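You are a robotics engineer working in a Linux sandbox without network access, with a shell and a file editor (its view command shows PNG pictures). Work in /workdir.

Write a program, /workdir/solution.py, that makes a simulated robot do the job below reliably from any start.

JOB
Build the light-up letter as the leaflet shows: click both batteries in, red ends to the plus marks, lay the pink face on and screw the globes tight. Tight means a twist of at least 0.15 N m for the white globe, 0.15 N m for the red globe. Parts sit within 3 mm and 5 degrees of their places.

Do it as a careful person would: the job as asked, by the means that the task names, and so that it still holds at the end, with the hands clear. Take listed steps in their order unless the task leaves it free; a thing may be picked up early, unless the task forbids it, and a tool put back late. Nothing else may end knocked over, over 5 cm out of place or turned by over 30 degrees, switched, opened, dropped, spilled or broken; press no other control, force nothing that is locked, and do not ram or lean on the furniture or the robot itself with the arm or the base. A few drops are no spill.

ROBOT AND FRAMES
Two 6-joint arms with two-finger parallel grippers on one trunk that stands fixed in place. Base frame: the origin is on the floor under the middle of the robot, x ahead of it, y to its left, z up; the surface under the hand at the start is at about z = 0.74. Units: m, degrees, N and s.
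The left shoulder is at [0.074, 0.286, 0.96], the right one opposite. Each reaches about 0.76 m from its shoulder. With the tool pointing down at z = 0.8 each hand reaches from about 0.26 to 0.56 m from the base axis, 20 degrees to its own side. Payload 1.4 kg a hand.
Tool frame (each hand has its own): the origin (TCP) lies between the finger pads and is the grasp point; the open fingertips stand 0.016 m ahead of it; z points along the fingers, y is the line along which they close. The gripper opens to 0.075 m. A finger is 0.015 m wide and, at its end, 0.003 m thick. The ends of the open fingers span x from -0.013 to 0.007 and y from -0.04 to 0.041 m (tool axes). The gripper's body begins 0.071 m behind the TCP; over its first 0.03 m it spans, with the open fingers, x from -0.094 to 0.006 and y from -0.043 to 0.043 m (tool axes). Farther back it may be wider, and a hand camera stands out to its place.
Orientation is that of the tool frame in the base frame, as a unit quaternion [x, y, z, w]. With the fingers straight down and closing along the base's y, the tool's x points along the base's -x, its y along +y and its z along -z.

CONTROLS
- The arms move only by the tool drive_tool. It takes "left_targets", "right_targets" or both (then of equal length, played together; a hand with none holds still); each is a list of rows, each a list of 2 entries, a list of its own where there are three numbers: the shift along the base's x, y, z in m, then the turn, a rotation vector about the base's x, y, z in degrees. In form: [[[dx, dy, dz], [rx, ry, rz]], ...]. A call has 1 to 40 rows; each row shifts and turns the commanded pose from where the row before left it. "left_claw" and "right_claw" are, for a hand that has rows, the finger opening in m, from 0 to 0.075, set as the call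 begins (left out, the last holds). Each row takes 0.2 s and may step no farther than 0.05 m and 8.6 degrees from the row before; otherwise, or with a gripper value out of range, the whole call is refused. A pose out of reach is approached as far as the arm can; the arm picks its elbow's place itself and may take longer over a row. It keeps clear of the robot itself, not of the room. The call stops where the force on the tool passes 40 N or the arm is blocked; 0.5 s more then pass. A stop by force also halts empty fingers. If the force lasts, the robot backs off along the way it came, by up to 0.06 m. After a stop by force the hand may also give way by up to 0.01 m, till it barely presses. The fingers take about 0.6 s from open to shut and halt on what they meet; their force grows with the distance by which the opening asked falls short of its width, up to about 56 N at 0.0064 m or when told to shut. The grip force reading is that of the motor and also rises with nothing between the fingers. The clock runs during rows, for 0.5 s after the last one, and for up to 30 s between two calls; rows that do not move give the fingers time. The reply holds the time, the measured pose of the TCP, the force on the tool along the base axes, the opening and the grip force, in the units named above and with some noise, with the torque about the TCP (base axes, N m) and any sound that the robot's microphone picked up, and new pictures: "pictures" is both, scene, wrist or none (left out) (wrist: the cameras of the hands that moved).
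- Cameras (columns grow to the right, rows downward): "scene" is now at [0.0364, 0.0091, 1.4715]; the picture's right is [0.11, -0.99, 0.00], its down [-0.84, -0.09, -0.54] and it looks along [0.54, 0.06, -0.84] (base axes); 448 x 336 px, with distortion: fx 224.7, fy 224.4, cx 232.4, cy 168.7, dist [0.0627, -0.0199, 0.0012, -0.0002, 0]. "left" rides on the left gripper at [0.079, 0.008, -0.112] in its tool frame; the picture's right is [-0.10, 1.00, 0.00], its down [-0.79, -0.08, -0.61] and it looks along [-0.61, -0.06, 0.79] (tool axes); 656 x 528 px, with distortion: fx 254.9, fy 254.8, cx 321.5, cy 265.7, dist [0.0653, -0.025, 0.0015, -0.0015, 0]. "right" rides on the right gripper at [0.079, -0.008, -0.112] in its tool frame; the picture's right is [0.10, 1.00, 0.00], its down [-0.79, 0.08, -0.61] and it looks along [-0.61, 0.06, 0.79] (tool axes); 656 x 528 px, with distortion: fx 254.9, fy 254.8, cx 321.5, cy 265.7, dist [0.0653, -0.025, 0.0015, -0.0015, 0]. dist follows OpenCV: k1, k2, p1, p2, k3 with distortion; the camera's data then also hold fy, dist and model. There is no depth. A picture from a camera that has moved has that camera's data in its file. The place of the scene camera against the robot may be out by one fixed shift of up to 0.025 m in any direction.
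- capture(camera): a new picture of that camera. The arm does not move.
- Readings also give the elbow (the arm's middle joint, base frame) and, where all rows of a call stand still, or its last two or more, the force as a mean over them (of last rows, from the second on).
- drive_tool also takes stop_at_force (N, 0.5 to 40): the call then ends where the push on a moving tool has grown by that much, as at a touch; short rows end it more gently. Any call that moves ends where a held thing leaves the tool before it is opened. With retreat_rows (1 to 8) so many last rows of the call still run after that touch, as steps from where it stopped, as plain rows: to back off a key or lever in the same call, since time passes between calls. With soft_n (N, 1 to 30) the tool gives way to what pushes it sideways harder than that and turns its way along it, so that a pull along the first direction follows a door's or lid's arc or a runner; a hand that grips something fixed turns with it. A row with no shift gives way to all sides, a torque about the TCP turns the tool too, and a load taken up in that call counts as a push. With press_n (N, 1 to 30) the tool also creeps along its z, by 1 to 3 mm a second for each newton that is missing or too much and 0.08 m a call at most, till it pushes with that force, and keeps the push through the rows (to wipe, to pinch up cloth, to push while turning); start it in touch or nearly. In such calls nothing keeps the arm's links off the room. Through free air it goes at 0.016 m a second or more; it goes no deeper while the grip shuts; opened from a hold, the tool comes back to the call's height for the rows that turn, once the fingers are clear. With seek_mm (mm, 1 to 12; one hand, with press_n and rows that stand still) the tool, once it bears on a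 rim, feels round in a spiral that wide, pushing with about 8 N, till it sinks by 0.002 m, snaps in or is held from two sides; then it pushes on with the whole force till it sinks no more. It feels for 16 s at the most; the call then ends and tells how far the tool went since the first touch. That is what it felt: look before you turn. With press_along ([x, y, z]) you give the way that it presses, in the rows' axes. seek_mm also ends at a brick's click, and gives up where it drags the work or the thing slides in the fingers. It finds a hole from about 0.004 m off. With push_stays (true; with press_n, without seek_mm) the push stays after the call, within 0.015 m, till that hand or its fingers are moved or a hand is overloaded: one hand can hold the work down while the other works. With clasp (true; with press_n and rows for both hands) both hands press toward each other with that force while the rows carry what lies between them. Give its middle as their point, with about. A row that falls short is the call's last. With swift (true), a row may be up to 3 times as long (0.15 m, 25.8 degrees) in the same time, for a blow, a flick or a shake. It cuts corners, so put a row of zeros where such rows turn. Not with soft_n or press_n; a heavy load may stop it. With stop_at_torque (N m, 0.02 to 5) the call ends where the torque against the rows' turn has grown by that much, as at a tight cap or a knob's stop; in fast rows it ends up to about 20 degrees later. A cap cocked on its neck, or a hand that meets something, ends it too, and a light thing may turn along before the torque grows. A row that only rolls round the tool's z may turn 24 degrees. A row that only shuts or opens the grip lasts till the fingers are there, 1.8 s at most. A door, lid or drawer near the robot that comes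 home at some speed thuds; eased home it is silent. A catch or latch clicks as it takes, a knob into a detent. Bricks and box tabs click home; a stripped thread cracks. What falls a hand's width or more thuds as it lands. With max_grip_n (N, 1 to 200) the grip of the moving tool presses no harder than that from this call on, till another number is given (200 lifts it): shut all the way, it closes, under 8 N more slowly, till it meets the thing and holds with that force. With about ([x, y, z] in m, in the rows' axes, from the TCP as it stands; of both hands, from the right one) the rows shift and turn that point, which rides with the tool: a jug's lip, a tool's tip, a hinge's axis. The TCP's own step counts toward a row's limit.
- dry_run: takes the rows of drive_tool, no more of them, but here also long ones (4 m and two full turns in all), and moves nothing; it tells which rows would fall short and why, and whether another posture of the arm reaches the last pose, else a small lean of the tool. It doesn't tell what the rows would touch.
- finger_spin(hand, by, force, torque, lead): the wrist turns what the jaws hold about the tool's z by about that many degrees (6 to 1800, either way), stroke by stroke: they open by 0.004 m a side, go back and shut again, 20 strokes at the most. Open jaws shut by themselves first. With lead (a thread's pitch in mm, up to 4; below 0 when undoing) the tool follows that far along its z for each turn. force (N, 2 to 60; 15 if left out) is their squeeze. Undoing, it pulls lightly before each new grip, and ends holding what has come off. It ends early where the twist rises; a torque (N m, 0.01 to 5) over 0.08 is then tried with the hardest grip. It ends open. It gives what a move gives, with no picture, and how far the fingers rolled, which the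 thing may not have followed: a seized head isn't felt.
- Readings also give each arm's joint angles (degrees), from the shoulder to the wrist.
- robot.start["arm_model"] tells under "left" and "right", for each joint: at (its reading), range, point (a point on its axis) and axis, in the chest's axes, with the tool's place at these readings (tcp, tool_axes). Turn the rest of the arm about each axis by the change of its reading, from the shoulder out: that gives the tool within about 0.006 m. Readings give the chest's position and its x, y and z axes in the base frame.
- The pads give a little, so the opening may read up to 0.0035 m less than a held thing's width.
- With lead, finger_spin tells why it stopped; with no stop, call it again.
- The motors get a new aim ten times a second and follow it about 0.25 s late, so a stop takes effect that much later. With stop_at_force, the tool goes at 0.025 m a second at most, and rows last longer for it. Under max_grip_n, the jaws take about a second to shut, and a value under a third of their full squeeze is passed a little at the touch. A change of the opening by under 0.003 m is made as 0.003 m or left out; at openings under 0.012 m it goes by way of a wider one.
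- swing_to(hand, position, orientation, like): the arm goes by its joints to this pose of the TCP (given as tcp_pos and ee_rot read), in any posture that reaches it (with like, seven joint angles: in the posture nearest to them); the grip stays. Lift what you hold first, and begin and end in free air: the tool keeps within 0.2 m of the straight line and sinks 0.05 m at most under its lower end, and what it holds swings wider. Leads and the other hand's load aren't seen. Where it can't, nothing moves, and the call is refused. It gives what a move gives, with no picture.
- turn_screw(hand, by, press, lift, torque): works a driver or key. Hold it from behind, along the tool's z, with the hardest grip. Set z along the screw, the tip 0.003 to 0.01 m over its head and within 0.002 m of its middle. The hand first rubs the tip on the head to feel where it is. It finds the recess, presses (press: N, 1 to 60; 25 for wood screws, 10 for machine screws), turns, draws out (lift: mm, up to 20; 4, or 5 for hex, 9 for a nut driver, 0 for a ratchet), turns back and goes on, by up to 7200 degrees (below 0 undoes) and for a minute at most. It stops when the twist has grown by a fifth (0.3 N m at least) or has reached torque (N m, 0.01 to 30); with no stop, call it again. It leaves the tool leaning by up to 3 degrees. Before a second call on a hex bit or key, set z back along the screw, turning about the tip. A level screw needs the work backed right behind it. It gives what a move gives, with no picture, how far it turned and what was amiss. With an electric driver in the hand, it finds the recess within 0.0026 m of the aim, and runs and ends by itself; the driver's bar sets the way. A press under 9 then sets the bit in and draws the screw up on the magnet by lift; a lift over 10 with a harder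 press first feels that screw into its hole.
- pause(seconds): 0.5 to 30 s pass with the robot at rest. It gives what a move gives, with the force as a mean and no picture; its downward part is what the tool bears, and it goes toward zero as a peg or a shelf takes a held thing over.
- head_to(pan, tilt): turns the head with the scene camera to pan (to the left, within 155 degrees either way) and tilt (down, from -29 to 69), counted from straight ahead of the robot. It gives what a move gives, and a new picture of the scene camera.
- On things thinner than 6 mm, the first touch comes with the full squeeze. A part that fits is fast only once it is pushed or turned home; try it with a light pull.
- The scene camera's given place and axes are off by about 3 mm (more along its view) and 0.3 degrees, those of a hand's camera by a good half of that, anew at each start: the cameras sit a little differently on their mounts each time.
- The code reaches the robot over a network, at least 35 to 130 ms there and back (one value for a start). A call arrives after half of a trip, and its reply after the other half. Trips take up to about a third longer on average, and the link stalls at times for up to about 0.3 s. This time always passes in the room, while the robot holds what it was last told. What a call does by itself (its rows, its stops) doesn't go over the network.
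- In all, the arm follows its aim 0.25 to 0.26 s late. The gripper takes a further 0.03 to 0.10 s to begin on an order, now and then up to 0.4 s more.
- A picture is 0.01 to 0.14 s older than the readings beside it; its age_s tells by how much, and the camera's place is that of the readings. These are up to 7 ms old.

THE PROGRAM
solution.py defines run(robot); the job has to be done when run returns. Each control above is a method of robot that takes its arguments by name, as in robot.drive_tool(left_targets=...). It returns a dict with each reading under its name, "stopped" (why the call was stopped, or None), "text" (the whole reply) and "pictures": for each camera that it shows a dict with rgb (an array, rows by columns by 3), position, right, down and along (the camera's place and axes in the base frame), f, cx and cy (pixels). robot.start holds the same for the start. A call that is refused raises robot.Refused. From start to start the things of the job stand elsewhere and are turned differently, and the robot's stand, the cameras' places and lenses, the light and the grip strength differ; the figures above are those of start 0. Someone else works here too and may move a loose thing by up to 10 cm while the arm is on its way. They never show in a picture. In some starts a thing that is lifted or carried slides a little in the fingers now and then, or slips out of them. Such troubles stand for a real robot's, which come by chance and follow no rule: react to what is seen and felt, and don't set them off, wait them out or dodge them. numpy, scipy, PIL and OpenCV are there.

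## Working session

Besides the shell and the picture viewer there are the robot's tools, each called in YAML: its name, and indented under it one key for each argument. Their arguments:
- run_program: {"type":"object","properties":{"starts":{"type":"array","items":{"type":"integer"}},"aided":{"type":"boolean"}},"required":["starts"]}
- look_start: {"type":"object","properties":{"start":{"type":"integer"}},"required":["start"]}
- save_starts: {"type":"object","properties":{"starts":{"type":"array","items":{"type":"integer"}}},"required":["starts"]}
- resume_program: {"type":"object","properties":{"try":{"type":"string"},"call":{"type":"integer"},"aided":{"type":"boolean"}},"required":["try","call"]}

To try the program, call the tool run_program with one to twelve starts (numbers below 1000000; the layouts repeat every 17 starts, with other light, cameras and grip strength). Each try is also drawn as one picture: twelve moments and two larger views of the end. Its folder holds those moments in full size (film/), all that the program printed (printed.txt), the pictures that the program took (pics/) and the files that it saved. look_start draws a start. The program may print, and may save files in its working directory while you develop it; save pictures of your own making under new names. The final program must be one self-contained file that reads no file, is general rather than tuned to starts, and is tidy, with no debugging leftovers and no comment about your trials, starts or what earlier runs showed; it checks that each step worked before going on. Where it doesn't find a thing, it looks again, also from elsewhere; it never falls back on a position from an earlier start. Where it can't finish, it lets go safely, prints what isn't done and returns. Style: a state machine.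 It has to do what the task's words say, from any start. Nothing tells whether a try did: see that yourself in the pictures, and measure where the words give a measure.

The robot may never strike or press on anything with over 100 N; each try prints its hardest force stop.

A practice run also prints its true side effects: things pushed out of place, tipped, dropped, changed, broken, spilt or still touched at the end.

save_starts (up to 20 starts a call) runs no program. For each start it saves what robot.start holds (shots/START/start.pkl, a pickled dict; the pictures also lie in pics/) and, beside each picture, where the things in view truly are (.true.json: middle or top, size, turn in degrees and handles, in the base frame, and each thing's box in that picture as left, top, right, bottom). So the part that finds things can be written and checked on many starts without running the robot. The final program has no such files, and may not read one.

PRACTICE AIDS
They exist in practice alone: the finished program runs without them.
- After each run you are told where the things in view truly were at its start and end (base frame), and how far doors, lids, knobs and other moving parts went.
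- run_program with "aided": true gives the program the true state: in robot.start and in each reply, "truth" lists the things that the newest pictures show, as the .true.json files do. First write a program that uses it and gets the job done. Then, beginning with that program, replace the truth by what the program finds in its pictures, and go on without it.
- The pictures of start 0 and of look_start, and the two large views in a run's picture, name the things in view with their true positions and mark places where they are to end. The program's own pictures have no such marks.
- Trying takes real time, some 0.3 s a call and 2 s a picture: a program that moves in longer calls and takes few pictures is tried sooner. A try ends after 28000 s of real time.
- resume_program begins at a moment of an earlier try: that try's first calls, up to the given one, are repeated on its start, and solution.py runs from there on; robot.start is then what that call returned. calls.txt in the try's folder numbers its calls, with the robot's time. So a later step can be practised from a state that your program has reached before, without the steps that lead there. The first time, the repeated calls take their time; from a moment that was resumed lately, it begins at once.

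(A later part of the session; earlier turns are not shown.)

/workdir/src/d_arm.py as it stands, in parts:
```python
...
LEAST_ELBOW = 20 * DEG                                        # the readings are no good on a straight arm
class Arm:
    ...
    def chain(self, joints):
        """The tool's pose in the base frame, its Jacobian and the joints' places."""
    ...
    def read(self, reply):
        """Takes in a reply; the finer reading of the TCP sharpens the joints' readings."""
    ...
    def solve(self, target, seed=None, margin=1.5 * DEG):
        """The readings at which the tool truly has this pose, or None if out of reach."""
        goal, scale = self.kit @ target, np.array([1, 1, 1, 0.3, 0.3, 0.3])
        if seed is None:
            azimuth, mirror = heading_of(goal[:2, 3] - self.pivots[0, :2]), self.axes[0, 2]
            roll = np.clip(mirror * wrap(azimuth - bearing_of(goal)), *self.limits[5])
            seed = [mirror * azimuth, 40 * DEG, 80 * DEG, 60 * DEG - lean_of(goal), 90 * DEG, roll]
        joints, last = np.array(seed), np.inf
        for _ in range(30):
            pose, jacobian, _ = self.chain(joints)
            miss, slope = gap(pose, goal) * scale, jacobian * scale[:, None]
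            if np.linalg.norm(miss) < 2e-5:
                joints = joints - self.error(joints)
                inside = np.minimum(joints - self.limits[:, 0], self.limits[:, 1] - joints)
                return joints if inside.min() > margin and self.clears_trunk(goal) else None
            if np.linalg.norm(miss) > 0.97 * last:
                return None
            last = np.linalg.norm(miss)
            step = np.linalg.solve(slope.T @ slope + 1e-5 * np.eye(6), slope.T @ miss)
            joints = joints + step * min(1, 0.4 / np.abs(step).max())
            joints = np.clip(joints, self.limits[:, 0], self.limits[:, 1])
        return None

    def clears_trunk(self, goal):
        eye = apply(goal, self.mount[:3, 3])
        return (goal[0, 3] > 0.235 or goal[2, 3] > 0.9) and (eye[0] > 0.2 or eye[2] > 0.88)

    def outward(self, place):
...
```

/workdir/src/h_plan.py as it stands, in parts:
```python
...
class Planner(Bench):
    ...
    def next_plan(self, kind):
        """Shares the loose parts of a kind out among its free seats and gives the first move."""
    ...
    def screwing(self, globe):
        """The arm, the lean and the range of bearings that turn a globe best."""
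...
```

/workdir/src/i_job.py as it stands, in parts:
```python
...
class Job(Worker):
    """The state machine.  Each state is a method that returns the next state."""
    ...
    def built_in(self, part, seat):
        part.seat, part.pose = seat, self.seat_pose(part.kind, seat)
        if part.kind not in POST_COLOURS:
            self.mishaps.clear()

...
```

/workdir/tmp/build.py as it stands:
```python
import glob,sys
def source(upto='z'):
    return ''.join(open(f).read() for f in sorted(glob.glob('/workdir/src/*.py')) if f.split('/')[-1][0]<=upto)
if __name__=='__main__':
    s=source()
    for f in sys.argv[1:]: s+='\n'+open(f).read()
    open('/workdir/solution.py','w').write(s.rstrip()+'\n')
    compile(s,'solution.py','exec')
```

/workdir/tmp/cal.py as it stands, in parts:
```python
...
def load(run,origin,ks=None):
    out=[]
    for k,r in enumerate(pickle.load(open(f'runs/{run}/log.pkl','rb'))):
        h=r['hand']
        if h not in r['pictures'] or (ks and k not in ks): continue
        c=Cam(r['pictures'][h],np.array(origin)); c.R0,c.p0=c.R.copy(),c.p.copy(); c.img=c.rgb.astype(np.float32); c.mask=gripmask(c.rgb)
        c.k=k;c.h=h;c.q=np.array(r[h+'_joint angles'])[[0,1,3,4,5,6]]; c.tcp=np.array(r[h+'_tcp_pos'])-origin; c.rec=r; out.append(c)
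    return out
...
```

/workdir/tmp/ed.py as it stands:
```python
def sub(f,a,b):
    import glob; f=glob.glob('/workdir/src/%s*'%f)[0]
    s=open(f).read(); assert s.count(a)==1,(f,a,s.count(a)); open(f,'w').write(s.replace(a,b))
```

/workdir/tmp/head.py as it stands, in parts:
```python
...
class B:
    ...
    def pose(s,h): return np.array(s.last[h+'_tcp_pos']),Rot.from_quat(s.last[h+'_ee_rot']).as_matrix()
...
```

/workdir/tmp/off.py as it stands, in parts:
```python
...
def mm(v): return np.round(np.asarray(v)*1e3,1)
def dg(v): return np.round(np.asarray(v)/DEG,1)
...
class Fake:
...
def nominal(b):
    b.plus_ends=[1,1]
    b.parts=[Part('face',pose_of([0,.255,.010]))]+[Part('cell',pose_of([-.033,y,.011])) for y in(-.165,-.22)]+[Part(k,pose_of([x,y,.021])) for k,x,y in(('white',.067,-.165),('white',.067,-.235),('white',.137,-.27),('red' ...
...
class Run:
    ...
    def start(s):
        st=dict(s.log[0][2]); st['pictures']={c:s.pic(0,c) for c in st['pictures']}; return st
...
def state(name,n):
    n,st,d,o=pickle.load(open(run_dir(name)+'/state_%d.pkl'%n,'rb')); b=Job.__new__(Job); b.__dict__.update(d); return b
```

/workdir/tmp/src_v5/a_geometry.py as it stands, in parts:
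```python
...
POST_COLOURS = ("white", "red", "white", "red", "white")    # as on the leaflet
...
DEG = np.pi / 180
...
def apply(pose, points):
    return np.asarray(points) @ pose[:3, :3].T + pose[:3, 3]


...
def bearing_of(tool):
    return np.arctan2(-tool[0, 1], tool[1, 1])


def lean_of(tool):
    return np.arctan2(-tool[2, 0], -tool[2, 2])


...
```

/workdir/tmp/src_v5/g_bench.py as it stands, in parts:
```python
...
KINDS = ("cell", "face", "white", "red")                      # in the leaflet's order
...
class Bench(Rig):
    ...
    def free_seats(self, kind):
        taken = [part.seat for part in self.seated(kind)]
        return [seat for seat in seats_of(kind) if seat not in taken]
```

```bash
cd /workdir; python3 - <<'E'
exec(open('/workdir/tmp/ed.py').read())
sub('d_',"""                return joints if inside.min() > margin and self.clears_trunk(goal) else None
""","""                return joints if inside.min() > margin and self.clears_trunk(joints) else None
""")
sub('d_',"""    def clears_trunk(self, goal):
        eye = apply(goal, self.mount[:3, 3])
        return (goal[0, 3] > 0.235 or goal[2, 3] > 0.9) and (eye[0] > 0.2 or eye[2] > 0.88)
""","""    def clears_trunk(self, joints):
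        \"\"\"Whether the camera and the back of the gripper stay off the plate that carries the arms.\"\"\"
        eye, *back = apply(self.chain(joints)[0], [self.mount[:3, 3], (-0.094, -0.043, -0.071), (-0.094, 0.043, -0.071)])
        bounds = [(eye, 0.2, 0.88), (eye, 0.155, 0.98)] + [(corner, 0.2, 0.98) for corner in back]
        return all(point[0] > ahead or point[2] > above for point, ahead, above in bounds)
""")
E
cd tmp; cat > t59.py <<'E'
exec(open('off.py').read())
X,Y,F=pickle.load(open('t58.pkl','rb'))
G={k:np.array([f[k] for f in F]) for k in F[0]}
e,b=G['eye'],G['body']
ok=((e[:,0]>.2)|(e[:,2]>.88))&((e[:,0]>.155)|(e[:,2]>.98))&((b[:,0]>.2)|(b[:,2]>.98)); print(ok.sum(),Y[ok].sum(),(~Y).sum())
for f,(T,M,s),o,y in zip(F,X,ok,Y):
    if o and y: print(s[0],{k:mm(v).round().tolist() for k,v in f.items()},'b',dg(bearing_of(T)),'lean',dg(lean_of(T)))
E
python3 t59.py
cat > mc2.py <<'E'
exec(open('off.py').read())
LAY=[(.496,.01),(.546,-.04),(.496,.11),(.446,-.04),(.446,.06),(.496,.16),(.496,.06),(.446,.01),(.396,.06),(.346,.01),(.396,.11),(.396,-.04)]
st=pickle.load(open('/workdir/shots/0/start.pkl','rb'))
def bench(lay,p,y=0):
    b=Job(Fake(st)); nominal(b)
    for a in b.arms.values():
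        a.state[7]=p*DEG; a.state[8]=y*DEG; q=np.array([10,45,70,65,90,10])*DEG
        e=a.chain(q+np.r_[0,0,0,p,y,0]*DEG)[0][:3,3]-a.chain(q)[0][:3,3]
        a.state[:3]=np.array([lay[0]-.0515,lay[1],.749])+e
        a.limits[2,0]=2*np.arccos(np.cos(LEAST_ELBOW/2)-max(p*DEG,0)/2)
    return b
if __name__=='__main__':
  for p in map(float,sys.argv[2].split(',')):
    for i in map(int,sys.argv[1].split(',')):
        b=bench(LAY[i],p); out=[]
        try:
            for kind in KINDS:
                while b.free_seats(kind):
                    pl=b.next_plan(kind)
                    s='%s%s%s/%.0f'%(kind[0],pl.seat,pl.arm.side[0],lean_of(pl.part.pose@pl.grip)/DEG)
                    if pl.seat is None: pl.part.pose=pl.goal
                    else:
                        b.built_in(pl.part,pl.seat); b.arm=pl.arm
                        if kind in POST_COLOURS: a,l,lo,hi=b.screwing(pl.part); s+='>%s%.0f:%.0f'%(a.side[0],l/DEG,(hi-lo)/DEG)
                    out.append(s)
        except Setback as e: out.append('FAIL '+str(e))
        print(p,LAY[i],' '.join(out),flush=True)
E
(python3 mc2.py 1,9,5,0 -5,-3 > m1.txt & python3 mc2.py 1,9,5,0 0,5 > m2.txt; wait); cat m1.txt m2.txt
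```

```text
327 3 462
l {'tcp': [219.0, -71.0, 810.0], 'eye': [182.0, 19.0, 908.0], 'body': [218.0, -162.0, 896.0], 'wr': [228.0, -88.0, 956.0]} b -62.7 lean 10.0
l {'tcp': [221.0, 242.0, 785.0], 'eye': [189.0, 170.0, 898.0], 'body': [210.0, 345.0, 856.0], 'wr': [235.0, 284.0, 925.0]} b 71.8 lean -0.0
l {'tcp': [215.0, 214.0, 785.0], 'eye': [184.0, 287.0, 898.0], 'body': [221.0, 111.0, 856.0], 'wr': [236.0, 175.0, 925.0]} b -61.7 lean -0.0
-5.0 (0.546, -0.04) c0r/38 c1r/20 f0l/45 w0r/45>r45:60 w2r/20>r10:180 w4r/20>r30:132 r1r/30>r38:120 r3r/20>r10:180
-5.0 (0.346, 0.01) c0r/-0 c1r/-0 f0l/10 w0r/10>r10:180 w2r/10>r0:180 w4r/10>r0:180 r1r/10>r0:180 r3r/10>r0:132
-5.0 (0.496, 0.16) c0l/20 c1l/10 f0l/10 w0l/38>l45:108 w2r/30>l0:180 w4l/30>l0:180 r1r/45>l20:168 r3r/30>l0:180
-5.0 (0.496, 0.01) c0r/30 c1r/10 f0l/30 w0r/38>r45:84 w2r/10>r10:180 w4r/20>l10:180 r1r/30>r30:132 r3r/10>r10:180
-3.0 (0.546, -0.04) c0r/30 c1r/20 f0l/45 w0r/45>r45:72 w2r/10>r10:180 w4r/20>r30:144 r1r/30>r38:132 r3r/20>r10:180
-3.0 (0.346, 0.01) c0r/-0 c1r/-0 f0l/10 w0r/10>r10:180 w2r/10>r0:180 w4r/10>r0:180 r1r/10>r0:180 r3r/10>r0:126
-3.0 (0.496, 0.16) c0l/20 c1l/10 f0l/10 w0l/38>l45:120 w2r/30>l0:180 w4l/20>l0:180 r1r/38>l10:180 r3r/30>l0:180
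-3.0 (0.496, 0.01) c0r/30 c1r/10 f0l/20 w0r/38>r45:96 w2r/10>r10:180 w4r/20>l0:180 r1r/20>r30:144 r3r/10>r0:180
0.0 (0.546, -0.04) c0r/30 c1r/20 f0l/38 w0r/45>r45:84 w2r/10>r10:180 w4r/20>l20:180 r1r/30>r30:132 r3r/10>r0:180
0.0 (0.346, 0.01) c0r/-0 c1r/-0 f0l/10 w0r/10>r10:180 w2r/10>r0:174 w4r/10>r10:180 r1r/10>r0:180 r3r/10>r0:120
0.0 (0.496, 0.16) c0l/20 c1l/10 f0l/10 w0l/30>l38:120 w2r/30>l0:180 w4l/20>l0:180 r1l/38>l10:180 r3r/30>l0:180
0.0 (0.496, 0.01) c0r/30 c1r/10 f0l/20 w0r/38>r45:108 w2r/10>r0:180 w4r/20>l0:180 r1r/20>r20:144 r3r/10>r0:180
5.0 (0.546, -0.04) c0r/30 c1r/10 f0l/38 w0r/38>r45:84 w2r/10>r10:180 w4r/20>l20:180 r1r/30>r30:132 r3r/10>r0:180
5.0 (0.346, 0.01) c0r/-0 c1r/-0 f0l/10 w0r/10>r10:180 w2r/10>r0:156 w4r/10>r20:180 r1r/10>r0:180 r3r/10>r0:60
5.0 (0.496, 0.16) c0l/20 c1l/10 f0l/10 w0l/30>l45:132 w2r/30>l0:180 w4l/20>l0:180 r1r/38>l10:180 r3r/30>l0:180
5.0 (0.496, 0.01) c0r/20 c1r/10 f0l/20 w0r/30>r45:108 w2r/10>r0:180 w4r/20>l0:180 r1r/20>r20:156 r3r/10>r0:180
```

```bash
cd /workdir; python3 - <<'E'
exec(open('/workdir/tmp/ed.py').read())
sub('d_',"""        \"\"\"Whether the camera and the back of the gripper stay off the plate that carries the arms.\"\"\"
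        eye, *back = apply(self.chain(joints)[0], [self.mount[:3, 3], (-0.094, -0.043, -0.071), (-0.094, 0.043, -0.071)])
        bounds = [(eye, 0.2, 0.88), (eye, 0.155, 0.98)] + [(corner, 0.2, 0.98) for corner in back]
        return all(point[0] > ahead or point[2] > above for point, ahead, above in bounds)
""","""        \"\"\"Whether fingers, camera and the gripper's back keep ahead of or above the arms' base plate.\"\"\"
        eye = self.mount[:3, 3]
        points = apply(self.chain(joints)[0], [(0, 0, 0), eye, eye, (-0.094, -0.043, -0.071), (-0.094, 0.043, -0.071)])
        ahead, above = points[:, 0] > [0.228, 0.2, 0.155, 0.2, 0.2], points[:, 2] > [0.9, 0.88, 0.98, 0.98, 0.98]
        return (ahead | above).all()
""")
E
python3 tmp/build.py tmp/dev.py; cat tmp/stats.py | head -40
```

```text
import re,sys,glob,numpy as np
np.set_printoptions(precision=1,suppress=True,linewidth=200)
num=lambda s:np.array(s.split(),float)
S={}
for d in sorted(sum([glob.glob('runs/%03d_*'%int(a)) for a in sys.argv[1:]],[])):
    st=kind=None; k=0
    for l in open(d+'/trace.txt'):
        if l.startswith('=='):
            w=l.split(); st=w[1]; k=0
            if st=='approach': kind=re.sub(r'\d|None','',w[4]); desc=' '.join(w[4:])
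            continue
        m=re.match(r'\s+(descend|press) (\d+) .*?err \[(.*?)\] \[(.*?)\].*F \[(.*?)\].* w ([\d.]+)',l)
        if m:
            S.setdefault((st,kind if kind not in('white','red') else 'globe',m[1],k),[]).append(np.r_[num(m[3]),num(m[5])[2],float(m[6])]); k+=1
        m=re.match(r'\s+fit (\w+) held (\d+) ([\d.]+) by \[(.*?)\] \[(.*?)\]',l)
        if m and (np.abs(num(m[4])).max()>2.2 or np.abs(num(m[5])).max()>2.5 or float(m[3])<.7): print(d[5:],desc,l.strip()[:150])
for key,v in S.items():
    v=np.array(v); print(key,len(v),'mean',v.mean(0),'sd',v.std(0),'min',v.min(0),'max',v.max(0))
```

run_program:
  starts: [133,134,130,137,138,139,140,141,142,143,144,147]
  aided: true

```text
start 133: the program ran to its end; ended at 901 s after 416 calls; force stops 0; side effects: none; picture: runs/037_start133/film.png
truly, at the start (base frame, m): marquee letter face middle [0.496, 0.365, 0.763], turned 0.0 degrees; battery middle [0.412, -0.055, 0.76], turned 0.0 degrees; battery middle [0.412, -0.11, 0.76], turned 0.0 degrees; white globe middle [0.512, -0.055, 0.768], turned -90.0 degrees; red globe middle [0.512, -0.195, 0.768], turned -90.0 degrees; white globe middle [0.512, -0.125, 0.768], turned -90.0 degrees; red globe middle [0.582, -0.09, 0.768], turned -90.0 degrees; white globe middle [0.582, -0.16, 0.768], turned -90.0 degrees; marquee letter shell middle [0.496, 0.11, 0.773], turned 0.0 degrees; marquee letter work board middle [0.497, 0.11, 0.75], turned -90.0 degrees
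truly, at the end (base frame, m): marquee letter face middle [0.489, 0.108, 0.789], turned 6.0 degrees; white globe middle [0.603, 0.066, 0.808], turned -69.0 degrees; red globe middle [0.386, 0.094, 0.811], turned -41.0 degrees; white globe middle [0.444, 0.048, 0.806], turned -54.0 degrees; red globe middle [0.523, 0.057, 0.807], turned -69.0 degrees; white globe middle [0.432, 0.151, 0.817], turned -52.0 degrees; marquee letter shell middle [0.489, 0.109, 0.783], turned 6.0 degrees; marquee letter work board middle [0.497, 0.11, 0.75], turned -90.0 degrees
Setback: the battery does not come up
Setback: the letter is not where it was
Setback: the letter is not where it was
Done.
calls 416 pictures 69 time 901.0

start 134: the program ran to its end; ended at 846 s after 378 calls; force stops 0; side effects: none; picture: runs/037_start134/film.png
truly, at the start (base frame, m): marquee letter face middle [0.496, 0.415, 0.763], turned 0.0 degrees; battery middle [0.412, -0.005, 0.76], turned 0.0 degrees; battery middle [0.412, -0.06, 0.76], turned 0.0 degrees; white globe middle [0.512, -0.005, 0.768], turned -90.0 degrees; red globe middle [0.512, -0.145, 0.768], turned -90.0 degrees; white globe middle [0.512, -0.075, 0.768], turned -90.0 degrees; red globe middle [0.582, -0.04, 0.768], turned -90.0 degrees; white globe middle [0.582, -0.11, 0.768], turned -90.0 degrees; marquee letter shell middle [0.496, 0.16, 0.773], turned 0.0 degrees; marquee letter work board middle [0.497, 0.16, 0.75], turned -90.0 degrees
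truly, at the end (base frame, m): marquee letter face middle [0.495, 0.16, 0.779], turned 0.0 degrees; white globe middle [0.444, 0.212, 0.803], turned -64.0 degrees; red globe middle [0.392, 0.159, 0.803], turned -55.0 degrees; white globe middle [0.605, 0.109, 0.803], turned -63.0 degrees; red globe middle [0.525, 0.109, 0.803], turned -77.0 degrees; white globe middle [0.445, 0.108, 0.803], turned -59.0 degrees; marquee letter work board middle [0.496, 0.16, 0.75], turned -90.0 degrees; marquee letter shell middle [0.495, 0.16, 0.773], turned 1.0 degrees
Done.
calls 378 pictures 58 time 845.8

start 130: the program ran to its end; ended at 735 s after 341 calls; force stops 0; side effects: none; picture: runs/037_start130/film.png
truly, at the start (base frame, m): marquee letter face middle [0.346, 0.265, 0.763], turned 0.0 degrees; battery middle [0.262, -0.155, 0.76], turned 0.0 degrees; battery middle [0.262, -0.21, 0.76], turned 0.0 degrees; white globe middle [0.362, -0.155, 0.768], turned -90.0 degrees; red globe middle [0.362, -0.295, 0.768], turned -90.0 degrees; white globe middle [0.362, -0.225, 0.768], turned -90.0 degrees; red globe middle [0.432, -0.19, 0.768], turned -90.0 degrees; white globe middle [0.432, -0.26, 0.768], turned -90.0 degrees; marquee letter shell middle [0.346, 0.01, 0.773], turned 0.0 degrees; marquee letter work board middle [0.347, 0.01, 0.75], turned -90.0 degrees; marquee letter leaflet middle [0.679, 0.08, 0.873], turned -80.0 degrees
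truly, at the end (base frame, m): marquee letter face middle [0.346, 0.01, 0.779], turned 1.0 degrees; white globe middle [0.295, -0.042, 0.803], turned -67.0 degrees; red globe middle [0.375, -0.042, 0.803], turned -46.0 degrees; white globe middle [0.455, -0.041, 0.803], turned -66.0 degrees; red globe middle [0.242, 0.009, 0.803], turned -51.0 degrees; white globe middle [0.294, 0.062, 0.803], turned -38.0 degrees; lanyard peg middle [0.33, 0.727, 0.772], turned -90.0 degrees; drying block middle [0.355, 0.752, 0.748], turned -90.0 degrees; marquee letter shell middle [0.346, 0.01, 0.773], turned 0.0 degrees
Done.
calls 341 pictures 51 time 734.6

start 137: the program ran to its end; ended at 844 s after 388 calls; force stops 0; side effects: none; picture: runs/037_start137/film.png
truly, at the start (base frame, m): marquee letter face middle [0.546, 0.215, 0.763], turned 0.0 degrees; battery middle [0.462, -0.205, 0.76], turned 0.0 degrees; battery middle [0.462, -0.26, 0.76], turned 0.0 degrees; white globe middle [0.562, -0.205, 0.768], turned -90.0 degrees; red globe middle [0.562, -0.345, 0.768], turned -90.0 degrees; white globe middle [0.562, -0.275, 0.768], turned -90.0 degrees; red globe middle [0.632, -0.24, 0.768], turned -90.0 degrees; white globe middle [0.632, -0.31, 0.768], turned -90.0 degrees; marquee letter shell middle [0.546, -0.04, 0.773], turned 0.0 degrees; marquee letter work board middle [0.547, -0.04, 0.75], turned -90.0 degrees
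truly, at the end (base frame, m): marquee letter face middle [0.544, -0.04, 0.779], turned 1.0 degrees; white globe middle [0.493, 0.011, 0.803], turned -62.0 degrees; red globe middle [0.442, -0.041, 0.803], turned -50.0 degrees; white globe middle [0.494, -0.093, 0.803], turned -63.0 degrees; red globe middle [0.574, -0.092, 0.803], turned -73.0 degrees; white globe middle [0.654, -0.091, 0.803], turned -68.0 degrees; marquee letter shell middle [0.545, -0.04, 0.773], turned 1.0 degrees
Setback: a pose is out of reach
Done.
calls 388 pictures 57 time 844.2

start 138: the program ran to its end; ended at 880 s after 383 calls; force stops 0; side effects: none; picture: runs/037_start138/film.png
truly, at the start (base frame, m): marquee letter face middle [0.496, 0.365, 0.763], turned 0.0 degrees; battery middle [0.412, -0.055, 0.76], turned 0.0 degrees; battery middle [0.412, -0.11, 0.76], turned 0.0 degrees; white globe middle [0.512, -0.055, 0.768], turned -90.0 degrees; red globe middle [0.512, -0.195, 0.768], turned -90.0 degrees; white globe middle [0.512, -0.125, 0.768], turned -90.0 degrees; red globe middle [0.582, -0.09, 0.768], turned -90.0 degrees; white globe middle [0.582, -0.16, 0.768], turned -90.0 degrees; marquee letter shell middle [0.496, 0.11, 0.773], turned 0.0 degrees; marquee letter work board middle [0.497, 0.11, 0.75], turned -90.0 degrees
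truly, at the end (base frame, m): marquee letter face middle [0.496, 0.111, 0.779], turned 1.0 degrees; white globe middle [0.444, 0.162, 0.803], turned -76.0 degrees; red globe middle [0.393, 0.11, 0.803], turned -49.0 degrees; white globe middle [0.605, 0.059, 0.803], turned -64.0 degrees; red globe middle [0.525, 0.059, 0.803], turned -71.0 degrees; white globe middle [0.445, 0.058, 0.803], turned -56.0 degrees; marquee letter work board middle [0.497, 0.11, 0.75], turned -90.0 degrees; marquee letter shell middle [0.496, 0.111, 0.773], turned 0.0 degrees
Done.
calls 383 pictures 61 time 879.6

start 139: the program ran to its end; ended at 754 s after 344 calls; force stops 0; side effects: none; picture: runs/037_start139/film.png
truly, at the start (base frame, m): marquee letter face middle [0.446, 0.215, 0.763], turned 0.0 degrees; battery middle [0.362, -0.205, 0.76], turned 0.0 degrees; battery middle [0.362, -0.26, 0.76], turned 0.0 degrees; white globe middle [0.462, -0.205, 0.768], turned -90.0 degrees; red globe middle [0.462, -0.345, 0.768], turned -90.0 degrees; white globe middle [0.462, -0.275, 0.768], turned -90.0 degrees; red globe middle [0.532, -0.24, 0.768], turned -90.0 degrees; white globe middle [0.532, -0.31, 0.768], turned -90.0 degrees; marquee letter shell middle [0.446, -0.04, 0.773], turned 0.0 degrees; marquee letter work board middle [0.447, -0.04, 0.75], turned -90.0 degrees
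truly, at the end (base frame, m): marquee letter face middle [0.445, -0.04, 0.779], turned 0.0 degrees; white globe middle [0.394, -0.092, 0.803], turned -65.0 degrees; red globe middle [0.342, -0.04, 0.803], turned -39.0 degrees; white globe middle [0.394, 0.012, 0.803], turned -41.0 degrees; red globe middle [0.474, -0.092, 0.803], turned -68.0 degrees; white globe middle [0.554, -0.092, 0.803], turned -63.0 degrees; lanyard peg middle [0.43, 0.677, 0.772], turned -90.0 degrees; lanyard peg middle [0.48, 0.677, 0.772], turned -90.0 degrees; drying block middle [0.455, 0.702, 0.748], turned -90.0 degrees; marquee letter shell middle [0.445, -0.04, 0.773], turned 0.0 degrees; marquee letter work board middle [0.446, -0.041, 0.75], turned -90.0 degrees
Done.
calls 344 pictures 53 time 754.0

start 140: the program ran to its end; ended at 821 s after 378 calls; force stops 0; side effects: none; picture: runs/037_start140/film.png
truly, at the start (base frame, m): marquee letter face middle [0.496, 0.265, 0.763], turned 0.0 degrees; battery middle [0.412, -0.155, 0.76], turned 0.0 degrees; battery middle [0.412, -0.21, 0.76], turned 0.0 degrees; white globe middle [0.512, -0.155, 0.768], turned -90.0 degrees; red globe middle [0.512, -0.295, 0.768], turned -90.0 degrees; white globe middle [0.512, -0.225, 0.768], turned -90.0 degrees; red globe middle [0.582, -0.19, 0.768], turned -90.0 degrees; white globe middle [0.582, -0.26, 0.768], turned -90.0 degrees; marquee letter shell middle [0.496, 0.01, 0.773], turned 0.0 degrees; marquee letter work board middle [0.497, 0.01, 0.75], turned -90.0 degrees
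truly, at the end (base frame, m): marquee letter face middle [0.496, 0.008, 0.779], turned 1.0 degrees; white globe middle [0.605, -0.041, 0.803], turned -72.0 degrees; red globe middle [0.393, 0.007, 0.803], turned -46.0 degrees; white globe middle [0.445, -0.044, 0.803], turned -62.0 degrees; red globe middle [0.525, -0.043, 0.803], turned -73.0 degrees; white globe middle [0.444, 0.06, 0.803], turned -46.0 degrees; lanyard peg middle [0.48, 0.727, 0.772], turned -90.0 degrees; lanyard peg middle [0.53, 0.727, 0.772], turned -90.0 degrees
Done.
calls 378 pictures 54 time 821.4

start 141: the program ran to its end; ended at 826 s after 359 calls; force stops 0; side effects: none; picture: runs/037_start141/film.png
truly, at the start (base frame, m): marquee letter face middle [0.446, 0.315, 0.763], turned 0.0 degrees; battery middle [0.362, -0.105, 0.76], turned 0.0 degrees; battery middle [0.362, -0.16, 0.76], turned 0.0 degrees; white globe middle [0.462, -0.105, 0.768], turned -90.0 degrees; red globe middle [0.462, -0.245, 0.768], turned -90.0 degrees; white globe middle [0.462, -0.175, 0.768], turned -90.0 degrees; red globe middle [0.532, -0.14, 0.768], turned -90.0 degrees; white globe middle [0.532, -0.21, 0.768], turned -90.0 degrees; marquee letter shell middle [0.446, 0.06, 0.773], turned 0.0 degrees; marquee letter work board middle [0.447, 0.06, 0.75], turned -90.0 degrees
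truly, at the end (base frame, m): marquee letter face middle [0.446, 0.059, 0.779], turned 1.0 degrees; white globe middle [0.555, 0.009, 0.803], turned -73.0 degrees; red globe middle [0.342, 0.057, 0.803], turned -46.0 degrees; white globe middle [0.395, 0.006, 0.803], turned -61.0 degrees; red globe middle [0.475, 0.007, 0.803], turned -68.0 degrees; white globe middle [0.393, 0.11, 0.803], turned -48.0 degrees; marquee letter work board middle [0.446, 0.06, 0.75], turned -90.0 degrees; marquee letter shell middle [0.445, 0.059, 0.773], turned 1.0 degrees; lanyard peg middle [0.43, 0.777, 0.772], turned -90.0 degrees
Done.
calls 359 pictures 60 time 826.2

start 142: the program ran to its end; ended at 782 s after 356 calls; force stops 0; side effects: none; picture: runs/037_start142/film.png
truly, at the start (base frame, m): marquee letter face middle [0.446, 0.315, 0.763], turned 0.0 degrees; battery middle [0.362, -0.105, 0.76], turned 0.0 degrees; battery middle [0.362, -0.16, 0.76], turned 0.0 degrees; white globe middle [0.462, -0.105, 0.768], turned -90.0 degrees; red globe middle [0.462, -0.245, 0.768], turned -90.0 degrees; white globe middle [0.462, -0.175, 0.768], turned -90.0 degrees; red globe middle [0.532, -0.14, 0.768], turned -90.0 degrees; white globe middle [0.532, -0.21, 0.768], turned -90.0 degrees; marquee letter shell middle [0.446, 0.06, 0.773], turned 0.0 degrees; marquee letter work board middle [0.447, 0.06, 0.75], turned -90.0 degrees
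truly, at the end (base frame, m): marquee letter face middle [0.445, 0.061, 0.779], turned 1.0 degrees; white globe middle [0.555, 0.009, 0.803], turned -68.0 degrees; red globe middle [0.342, 0.059, 0.803], turned -42.0 degrees; white globe middle [0.394, 0.111, 0.803], turned -55.0 degrees; red globe middle [0.475, 0.008, 0.803], turned -72.0 degrees; white globe middle [0.395, 0.007, 0.803], turned -56.0 degrees; marquee letter work board middle [0.446, 0.06, 0.75], turned -90.0 degrees; lanyard peg middle [0.43, 0.777, 0.772], turned -90.0 degrees; marquee letter shell middle [0.446, 0.06, 0.773], turned 1.0 degrees; lanyard peg middle [0.48, 0.777, 0.772], turned -90.0 degrees
Done.
calls 356 pictures 54 time 781.7

start 143: the program ran to its end; ended at 840 s after 377 calls; force stops 0; side effects: none; picture: runs/037_start143/film.png
truly, at the start (base frame, m): marquee letter face middle [0.496, 0.415, 0.763], turned 0.0 degrees; battery middle [0.412, -0.005, 0.76], turned 0.0 degrees; battery middle [0.412, -0.06, 0.76], turned 0.0 degrees; white globe middle [0.512, -0.005, 0.768], turned -90.0 degrees; red globe middle [0.512, -0.145, 0.768], turned -90.0 degrees; white globe middle [0.512, -0.075, 0.768], turned -90.0 degrees; red globe middle [0.582, -0.04, 0.768], turned -90.0 degrees; white globe middle [0.582, -0.11, 0.768], turned -90.0 degrees; marquee letter shell middle [0.496, 0.16, 0.773], turned 0.0 degrees; marquee letter work board middle [0.497, 0.16, 0.75], turned -90.0 degrees
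truly, at the end (base frame, m): marquee letter face middle [0.495, 0.16, 0.779], turned 1.0 degrees; white globe middle [0.444, 0.212, 0.803], turned -69.0 degrees; red globe middle [0.392, 0.159, 0.803], turned -47.0 degrees; white globe middle [0.605, 0.109, 0.803], turned -61.0 degrees; red globe middle [0.525, 0.109, 0.803], turned -73.0 degrees; white globe middle [0.445, 0.108, 0.803], turned -59.0 degrees; marquee letter work board middle [0.496, 0.16, 0.75], turned -90.0 degrees; marquee letter shell middle [0.495, 0.16, 0.773], turned 0.0 degrees
Done.
calls 377 pictures 59 time 839.6

start 144: the program ran to its end; ended at 842 s after 371 calls; force stops 0; side effects: none; picture: runs/037_start144/film.png
truly, at the start (base frame, m): marquee letter face middle [0.496, 0.315, 0.763], turned 0.0 degrees; battery middle [0.412, -0.105, 0.76], turned 0.0 degrees; battery middle [0.412, -0.16, 0.76], turned 0.0 degrees; white globe middle [0.512, -0.105, 0.768], turned -90.0 degrees; red globe middle [0.512, -0.245, 0.768], turned -90.0 degrees; white globe middle [0.512, -0.175, 0.768], turned -90.0 degrees; red globe middle [0.582, -0.14, 0.768], turned -90.0 degrees; white globe middle [0.582, -0.21, 0.768], turned -90.0 degrees; marquee letter shell middle [0.496, 0.06, 0.773], turned 0.0 degrees; marquee letter work board middle [0.497, 0.06, 0.75], turned -90.0 degrees
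truly, at the end (base frame, m): marquee letter face middle [0.496, 0.059, 0.779], turned 1.0 degrees; white globe middle [0.605, 0.009, 0.803], turned -86.0 degrees; red globe middle [0.393, 0.058, 0.803], turned -45.0 degrees; white globe middle [0.445, 0.006, 0.803], turned -64.0 degrees; red globe middle [0.525, 0.008, 0.803], turned -70.0 degrees; white globe middle [0.444, 0.11, 0.803], turned -50.0 degrees; marquee letter work board middle [0.497, 0.06, 0.75], turned -90.0 degrees; marquee letter shell middle [0.496, 0.059, 0.773], turned 1.0 degrees; lanyard peg middle [0.48, 0.777, 0.772], turned -90.0 degrees
Done.
calls 371 pictures 53 time 842.0

start 147: the program ran to its end; ended at 750 s after 340 calls; force stops 0; side effects: none; picture: runs/037_start147/film.png
truly, at the start (base frame, m): marquee letter face middle [0.346, 0.265, 0.763], turned 0.0 degrees; battery middle [0.262, -0.155, 0.76], turned 0.0 degrees; battery middle [0.262, -0.21, 0.76], turned 0.0 degrees; white globe middle [0.362, -0.155, 0.768], turned -90.0 degrees; red globe middle [0.362, -0.295, 0.768], turned -90.0 degrees; white globe middle [0.362, -0.225, 0.768], turned -90.0 degrees; red globe middle [0.432, -0.19, 0.768], turned -90.0 degrees; white globe middle [0.432, -0.26, 0.768], turned -90.0 degrees; marquee letter shell middle [0.346, 0.01, 0.773], turned 0.0 degrees; marquee letter work board middle [0.347, 0.01, 0.75], turned -90.0 degrees; marquee letter leaflet middle [0.679, 0.08, 0.873], turned -80.0 degrees
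truly, at the end (base frame, m): marquee letter face middle [0.347, 0.01, 0.779], turned 1.0 degrees; white globe middle [0.296, -0.043, 0.803], turned -64.0 degrees; red globe middle [0.376, -0.042, 0.803], turned -48.0 degrees; white globe middle [0.456, -0.041, 0.803], turned -65.0 degrees; red globe middle [0.243, 0.008, 0.803], turned -48.0 degrees; white globe middle [0.295, 0.061, 0.803], turned -35.0 degrees; lanyard peg middle [0.33, 0.727, 0.772], turned -90.0 degrees; drying block middle [0.355, 0.752, 0.748], turned -90.0 degrees; marquee letter shell middle [0.347, 0.01, 0.773], turned 1.0 degrees
Done.
calls 340 pictures 51 time 749.5
```

```bash
cd /workdir; grep -n "^== \(appr\|start_t\|reach\|screw\|recov\)\|!!" runs/037_start133/trace.txt | cut -c1-110; cat tmp/moves.py; grep -n -B12 -A3 "!!" runs/037_start137/trace.txt | cut -c1-170
```

```text
18:== approach 14 t=26.0 cell0 left lean 30 b 0 cost 3.3
44:== approach 35 t=65.5 cell1 left lean 10 b 0 cost 1.7
56:!!  Setback('the battery does not come up')
57:== recover 47 t=83.4 
65:== approach 51 t=88.7 cell1 left lean 20 b -0 cost 2.3
95:== approach 74 t=126.3 face0 left lean 10 b -0 cost 0.6
123:== approach 93 t=157.5 white0 left lean 30 b -39 cost 2.4
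144:== start_thread 109 t=184.3 
151:== reach_globe 114 t=192.4 
152:== screw 114 t=192.4 
182:== approach 157 t=298.9 white2 right lean 20 b 21 cost 1.1
198:== start_thread 171 t=326.1 
204:== reach_globe 176 t=335.4 
209:== screw 183 t=351.2 
232:== approach 214 t=434.4 white4 right lean 38 b 15 cost 2.8
250:== start_thread 228 t=462.1 
256:== reach_globe 233 t=470.3 
261:== screw 240 t=486.1 
284:== approach 271 t=574.1 red1 right lean 38 b 21 cost 2.8
301:== start_thread 285 t=600.6 
307:== reach_globe 290 t=609.2 
314:== screw 298 t=627.9 
340:== approach 333 t=719.2 red3 right lean 20 b 13 cost 1.0
357:== start_thread 349 t=750.7 
363:== reach_globe 354 t=760.3 
375:!!  Setback('the letter is not where it was')
376:== recover 361 t=777.4 
385:== reach_globe 365 t=782.0 
397:!!  Setback('the letter is not where it was')
398:== recover 371 t=792.7 
405:== reach_globe 375 t=797.0 
412:== screw 384 t=811.5 
exec(open('off.py').read())
for B in sys.argv[1:]:
  for d in sorted(glob.glob('/workdir/runs/0%s_*'%B)):
    try: R=Run(B+'_'+d.split('start')[1])
    except Exception as e: continue
    T0=R.log[0][2].get('truth')
    if not T0: continue
    sh=[t for t in T0 if 'shell' in t['name']]
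    if not sh: continue
    o=np.array(sh[0]['centre'])-[.0515,0,.024]; seen=set()
    home={'batt':[(-.033,-.165),(-.033,-.22)],'face':[(.0515,.255)],'globe':[(.067,-.165),(.067,-.235),(.137,-.27),(.067,-.305),(.137,-.2)]}
    for n,v in R.views.items():
        for t in v['truth'] or []:
            for k,H in home.items():
                if k in t['name']:
                    c=np.array(t['centre'])-o; e=min(np.linalg.norm(c[:2]-h) for h in H)
                    if e>.006 and c[2]<.026 and not (k=='batt' and abs(c[1]+.052)<.006) and (t['name'],*np.round(c*100)) not in seen:
                        seen.add((t['name'],*np.round(c*100))); print(d[14:],n,t['name'],mm(c),t['yaw'],t['tilt'])
232-     fit white held 30 0.94 by [-0.1 -0.2 -0.6] [0.0 0.0 0.0] at [-0.1 49.4 119.2]  true [0.5 51.0 119.0] yaw -45.0 tilt 0
233-    settle 226 (1) err [0.1 -0.8 -1.0] [-0.1 0.1 0.2] load [0.1 51.2 76.5] F [0.4 0.  0.7] Mz -0.01 w 32.2 g 56 
234-   look 227 L 114 0.98 [0.4 -0.6 -0.4] [-0.0 0.0 0.0]
235-     fit white held 30 0.94 by [-0.0 0.0 -0.0] [0.0 0.0 0.0] at [0.4 50.5 76.1]  true [0.5 52.0 76.0] yaw -44.0 tilt 0
236-== start_thread 227 t=459.3 
237-    press 228 (1) err [-0.8 -0.5 -0.5] [-0.1 0.1 0.4] load [-0.8 51.6 62.0] F [7.6 3.4 3.6] Mz 0.08 w 32.2 g 56 
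238-   look 229 L 109 0.99 [0.4 0.1 0.4] [0.0 0.0 -0.0]
239-     fit white held 29 0.91 by [0.1 0.0 -0.1] [0.0 0.0 0.0] at [0.2 50.7 61.6]  true [0.5 52.0 62.0] yaw -44.0 tilt 0
240-    press 230 (1) err [-1.1 1.6 -1.4] [0.0 0.3 0.5] load [-1.1 53.6 61.1] F [4.4 5.1 5.4] Mz 0.03 w 32.2 g 56 
241-    work_fingers 232 (1) tcp [-1.3 54.5 62.7] b -29 load [-0.1 53.8 61.9] F [-1.26 -0.95  0.02] Mz 0.01 w 46.1 g 0 
242-== reach_globe 232 t=468.5 
243-   look 235 L 162 0.99 [-3.6 0.7 0.5] [0.1 0.2 0.6]
244:!!  Setback('a pose is out of reach')
245-== recover 235 t=477.5 
246-    work_fingers 236 (1) tcp [-6.9 57.3 136.7] b -34  F [-4.36  2.9  -0.97] Mz 0.0 w 58.0 g 0 
247-    lift 236 (0) tcp [-6.9 57.3 136.7] b -34  F [-4.36  2.9  -0.97] Mz 0.0 w 58.0 g 0 trail 0.0
```

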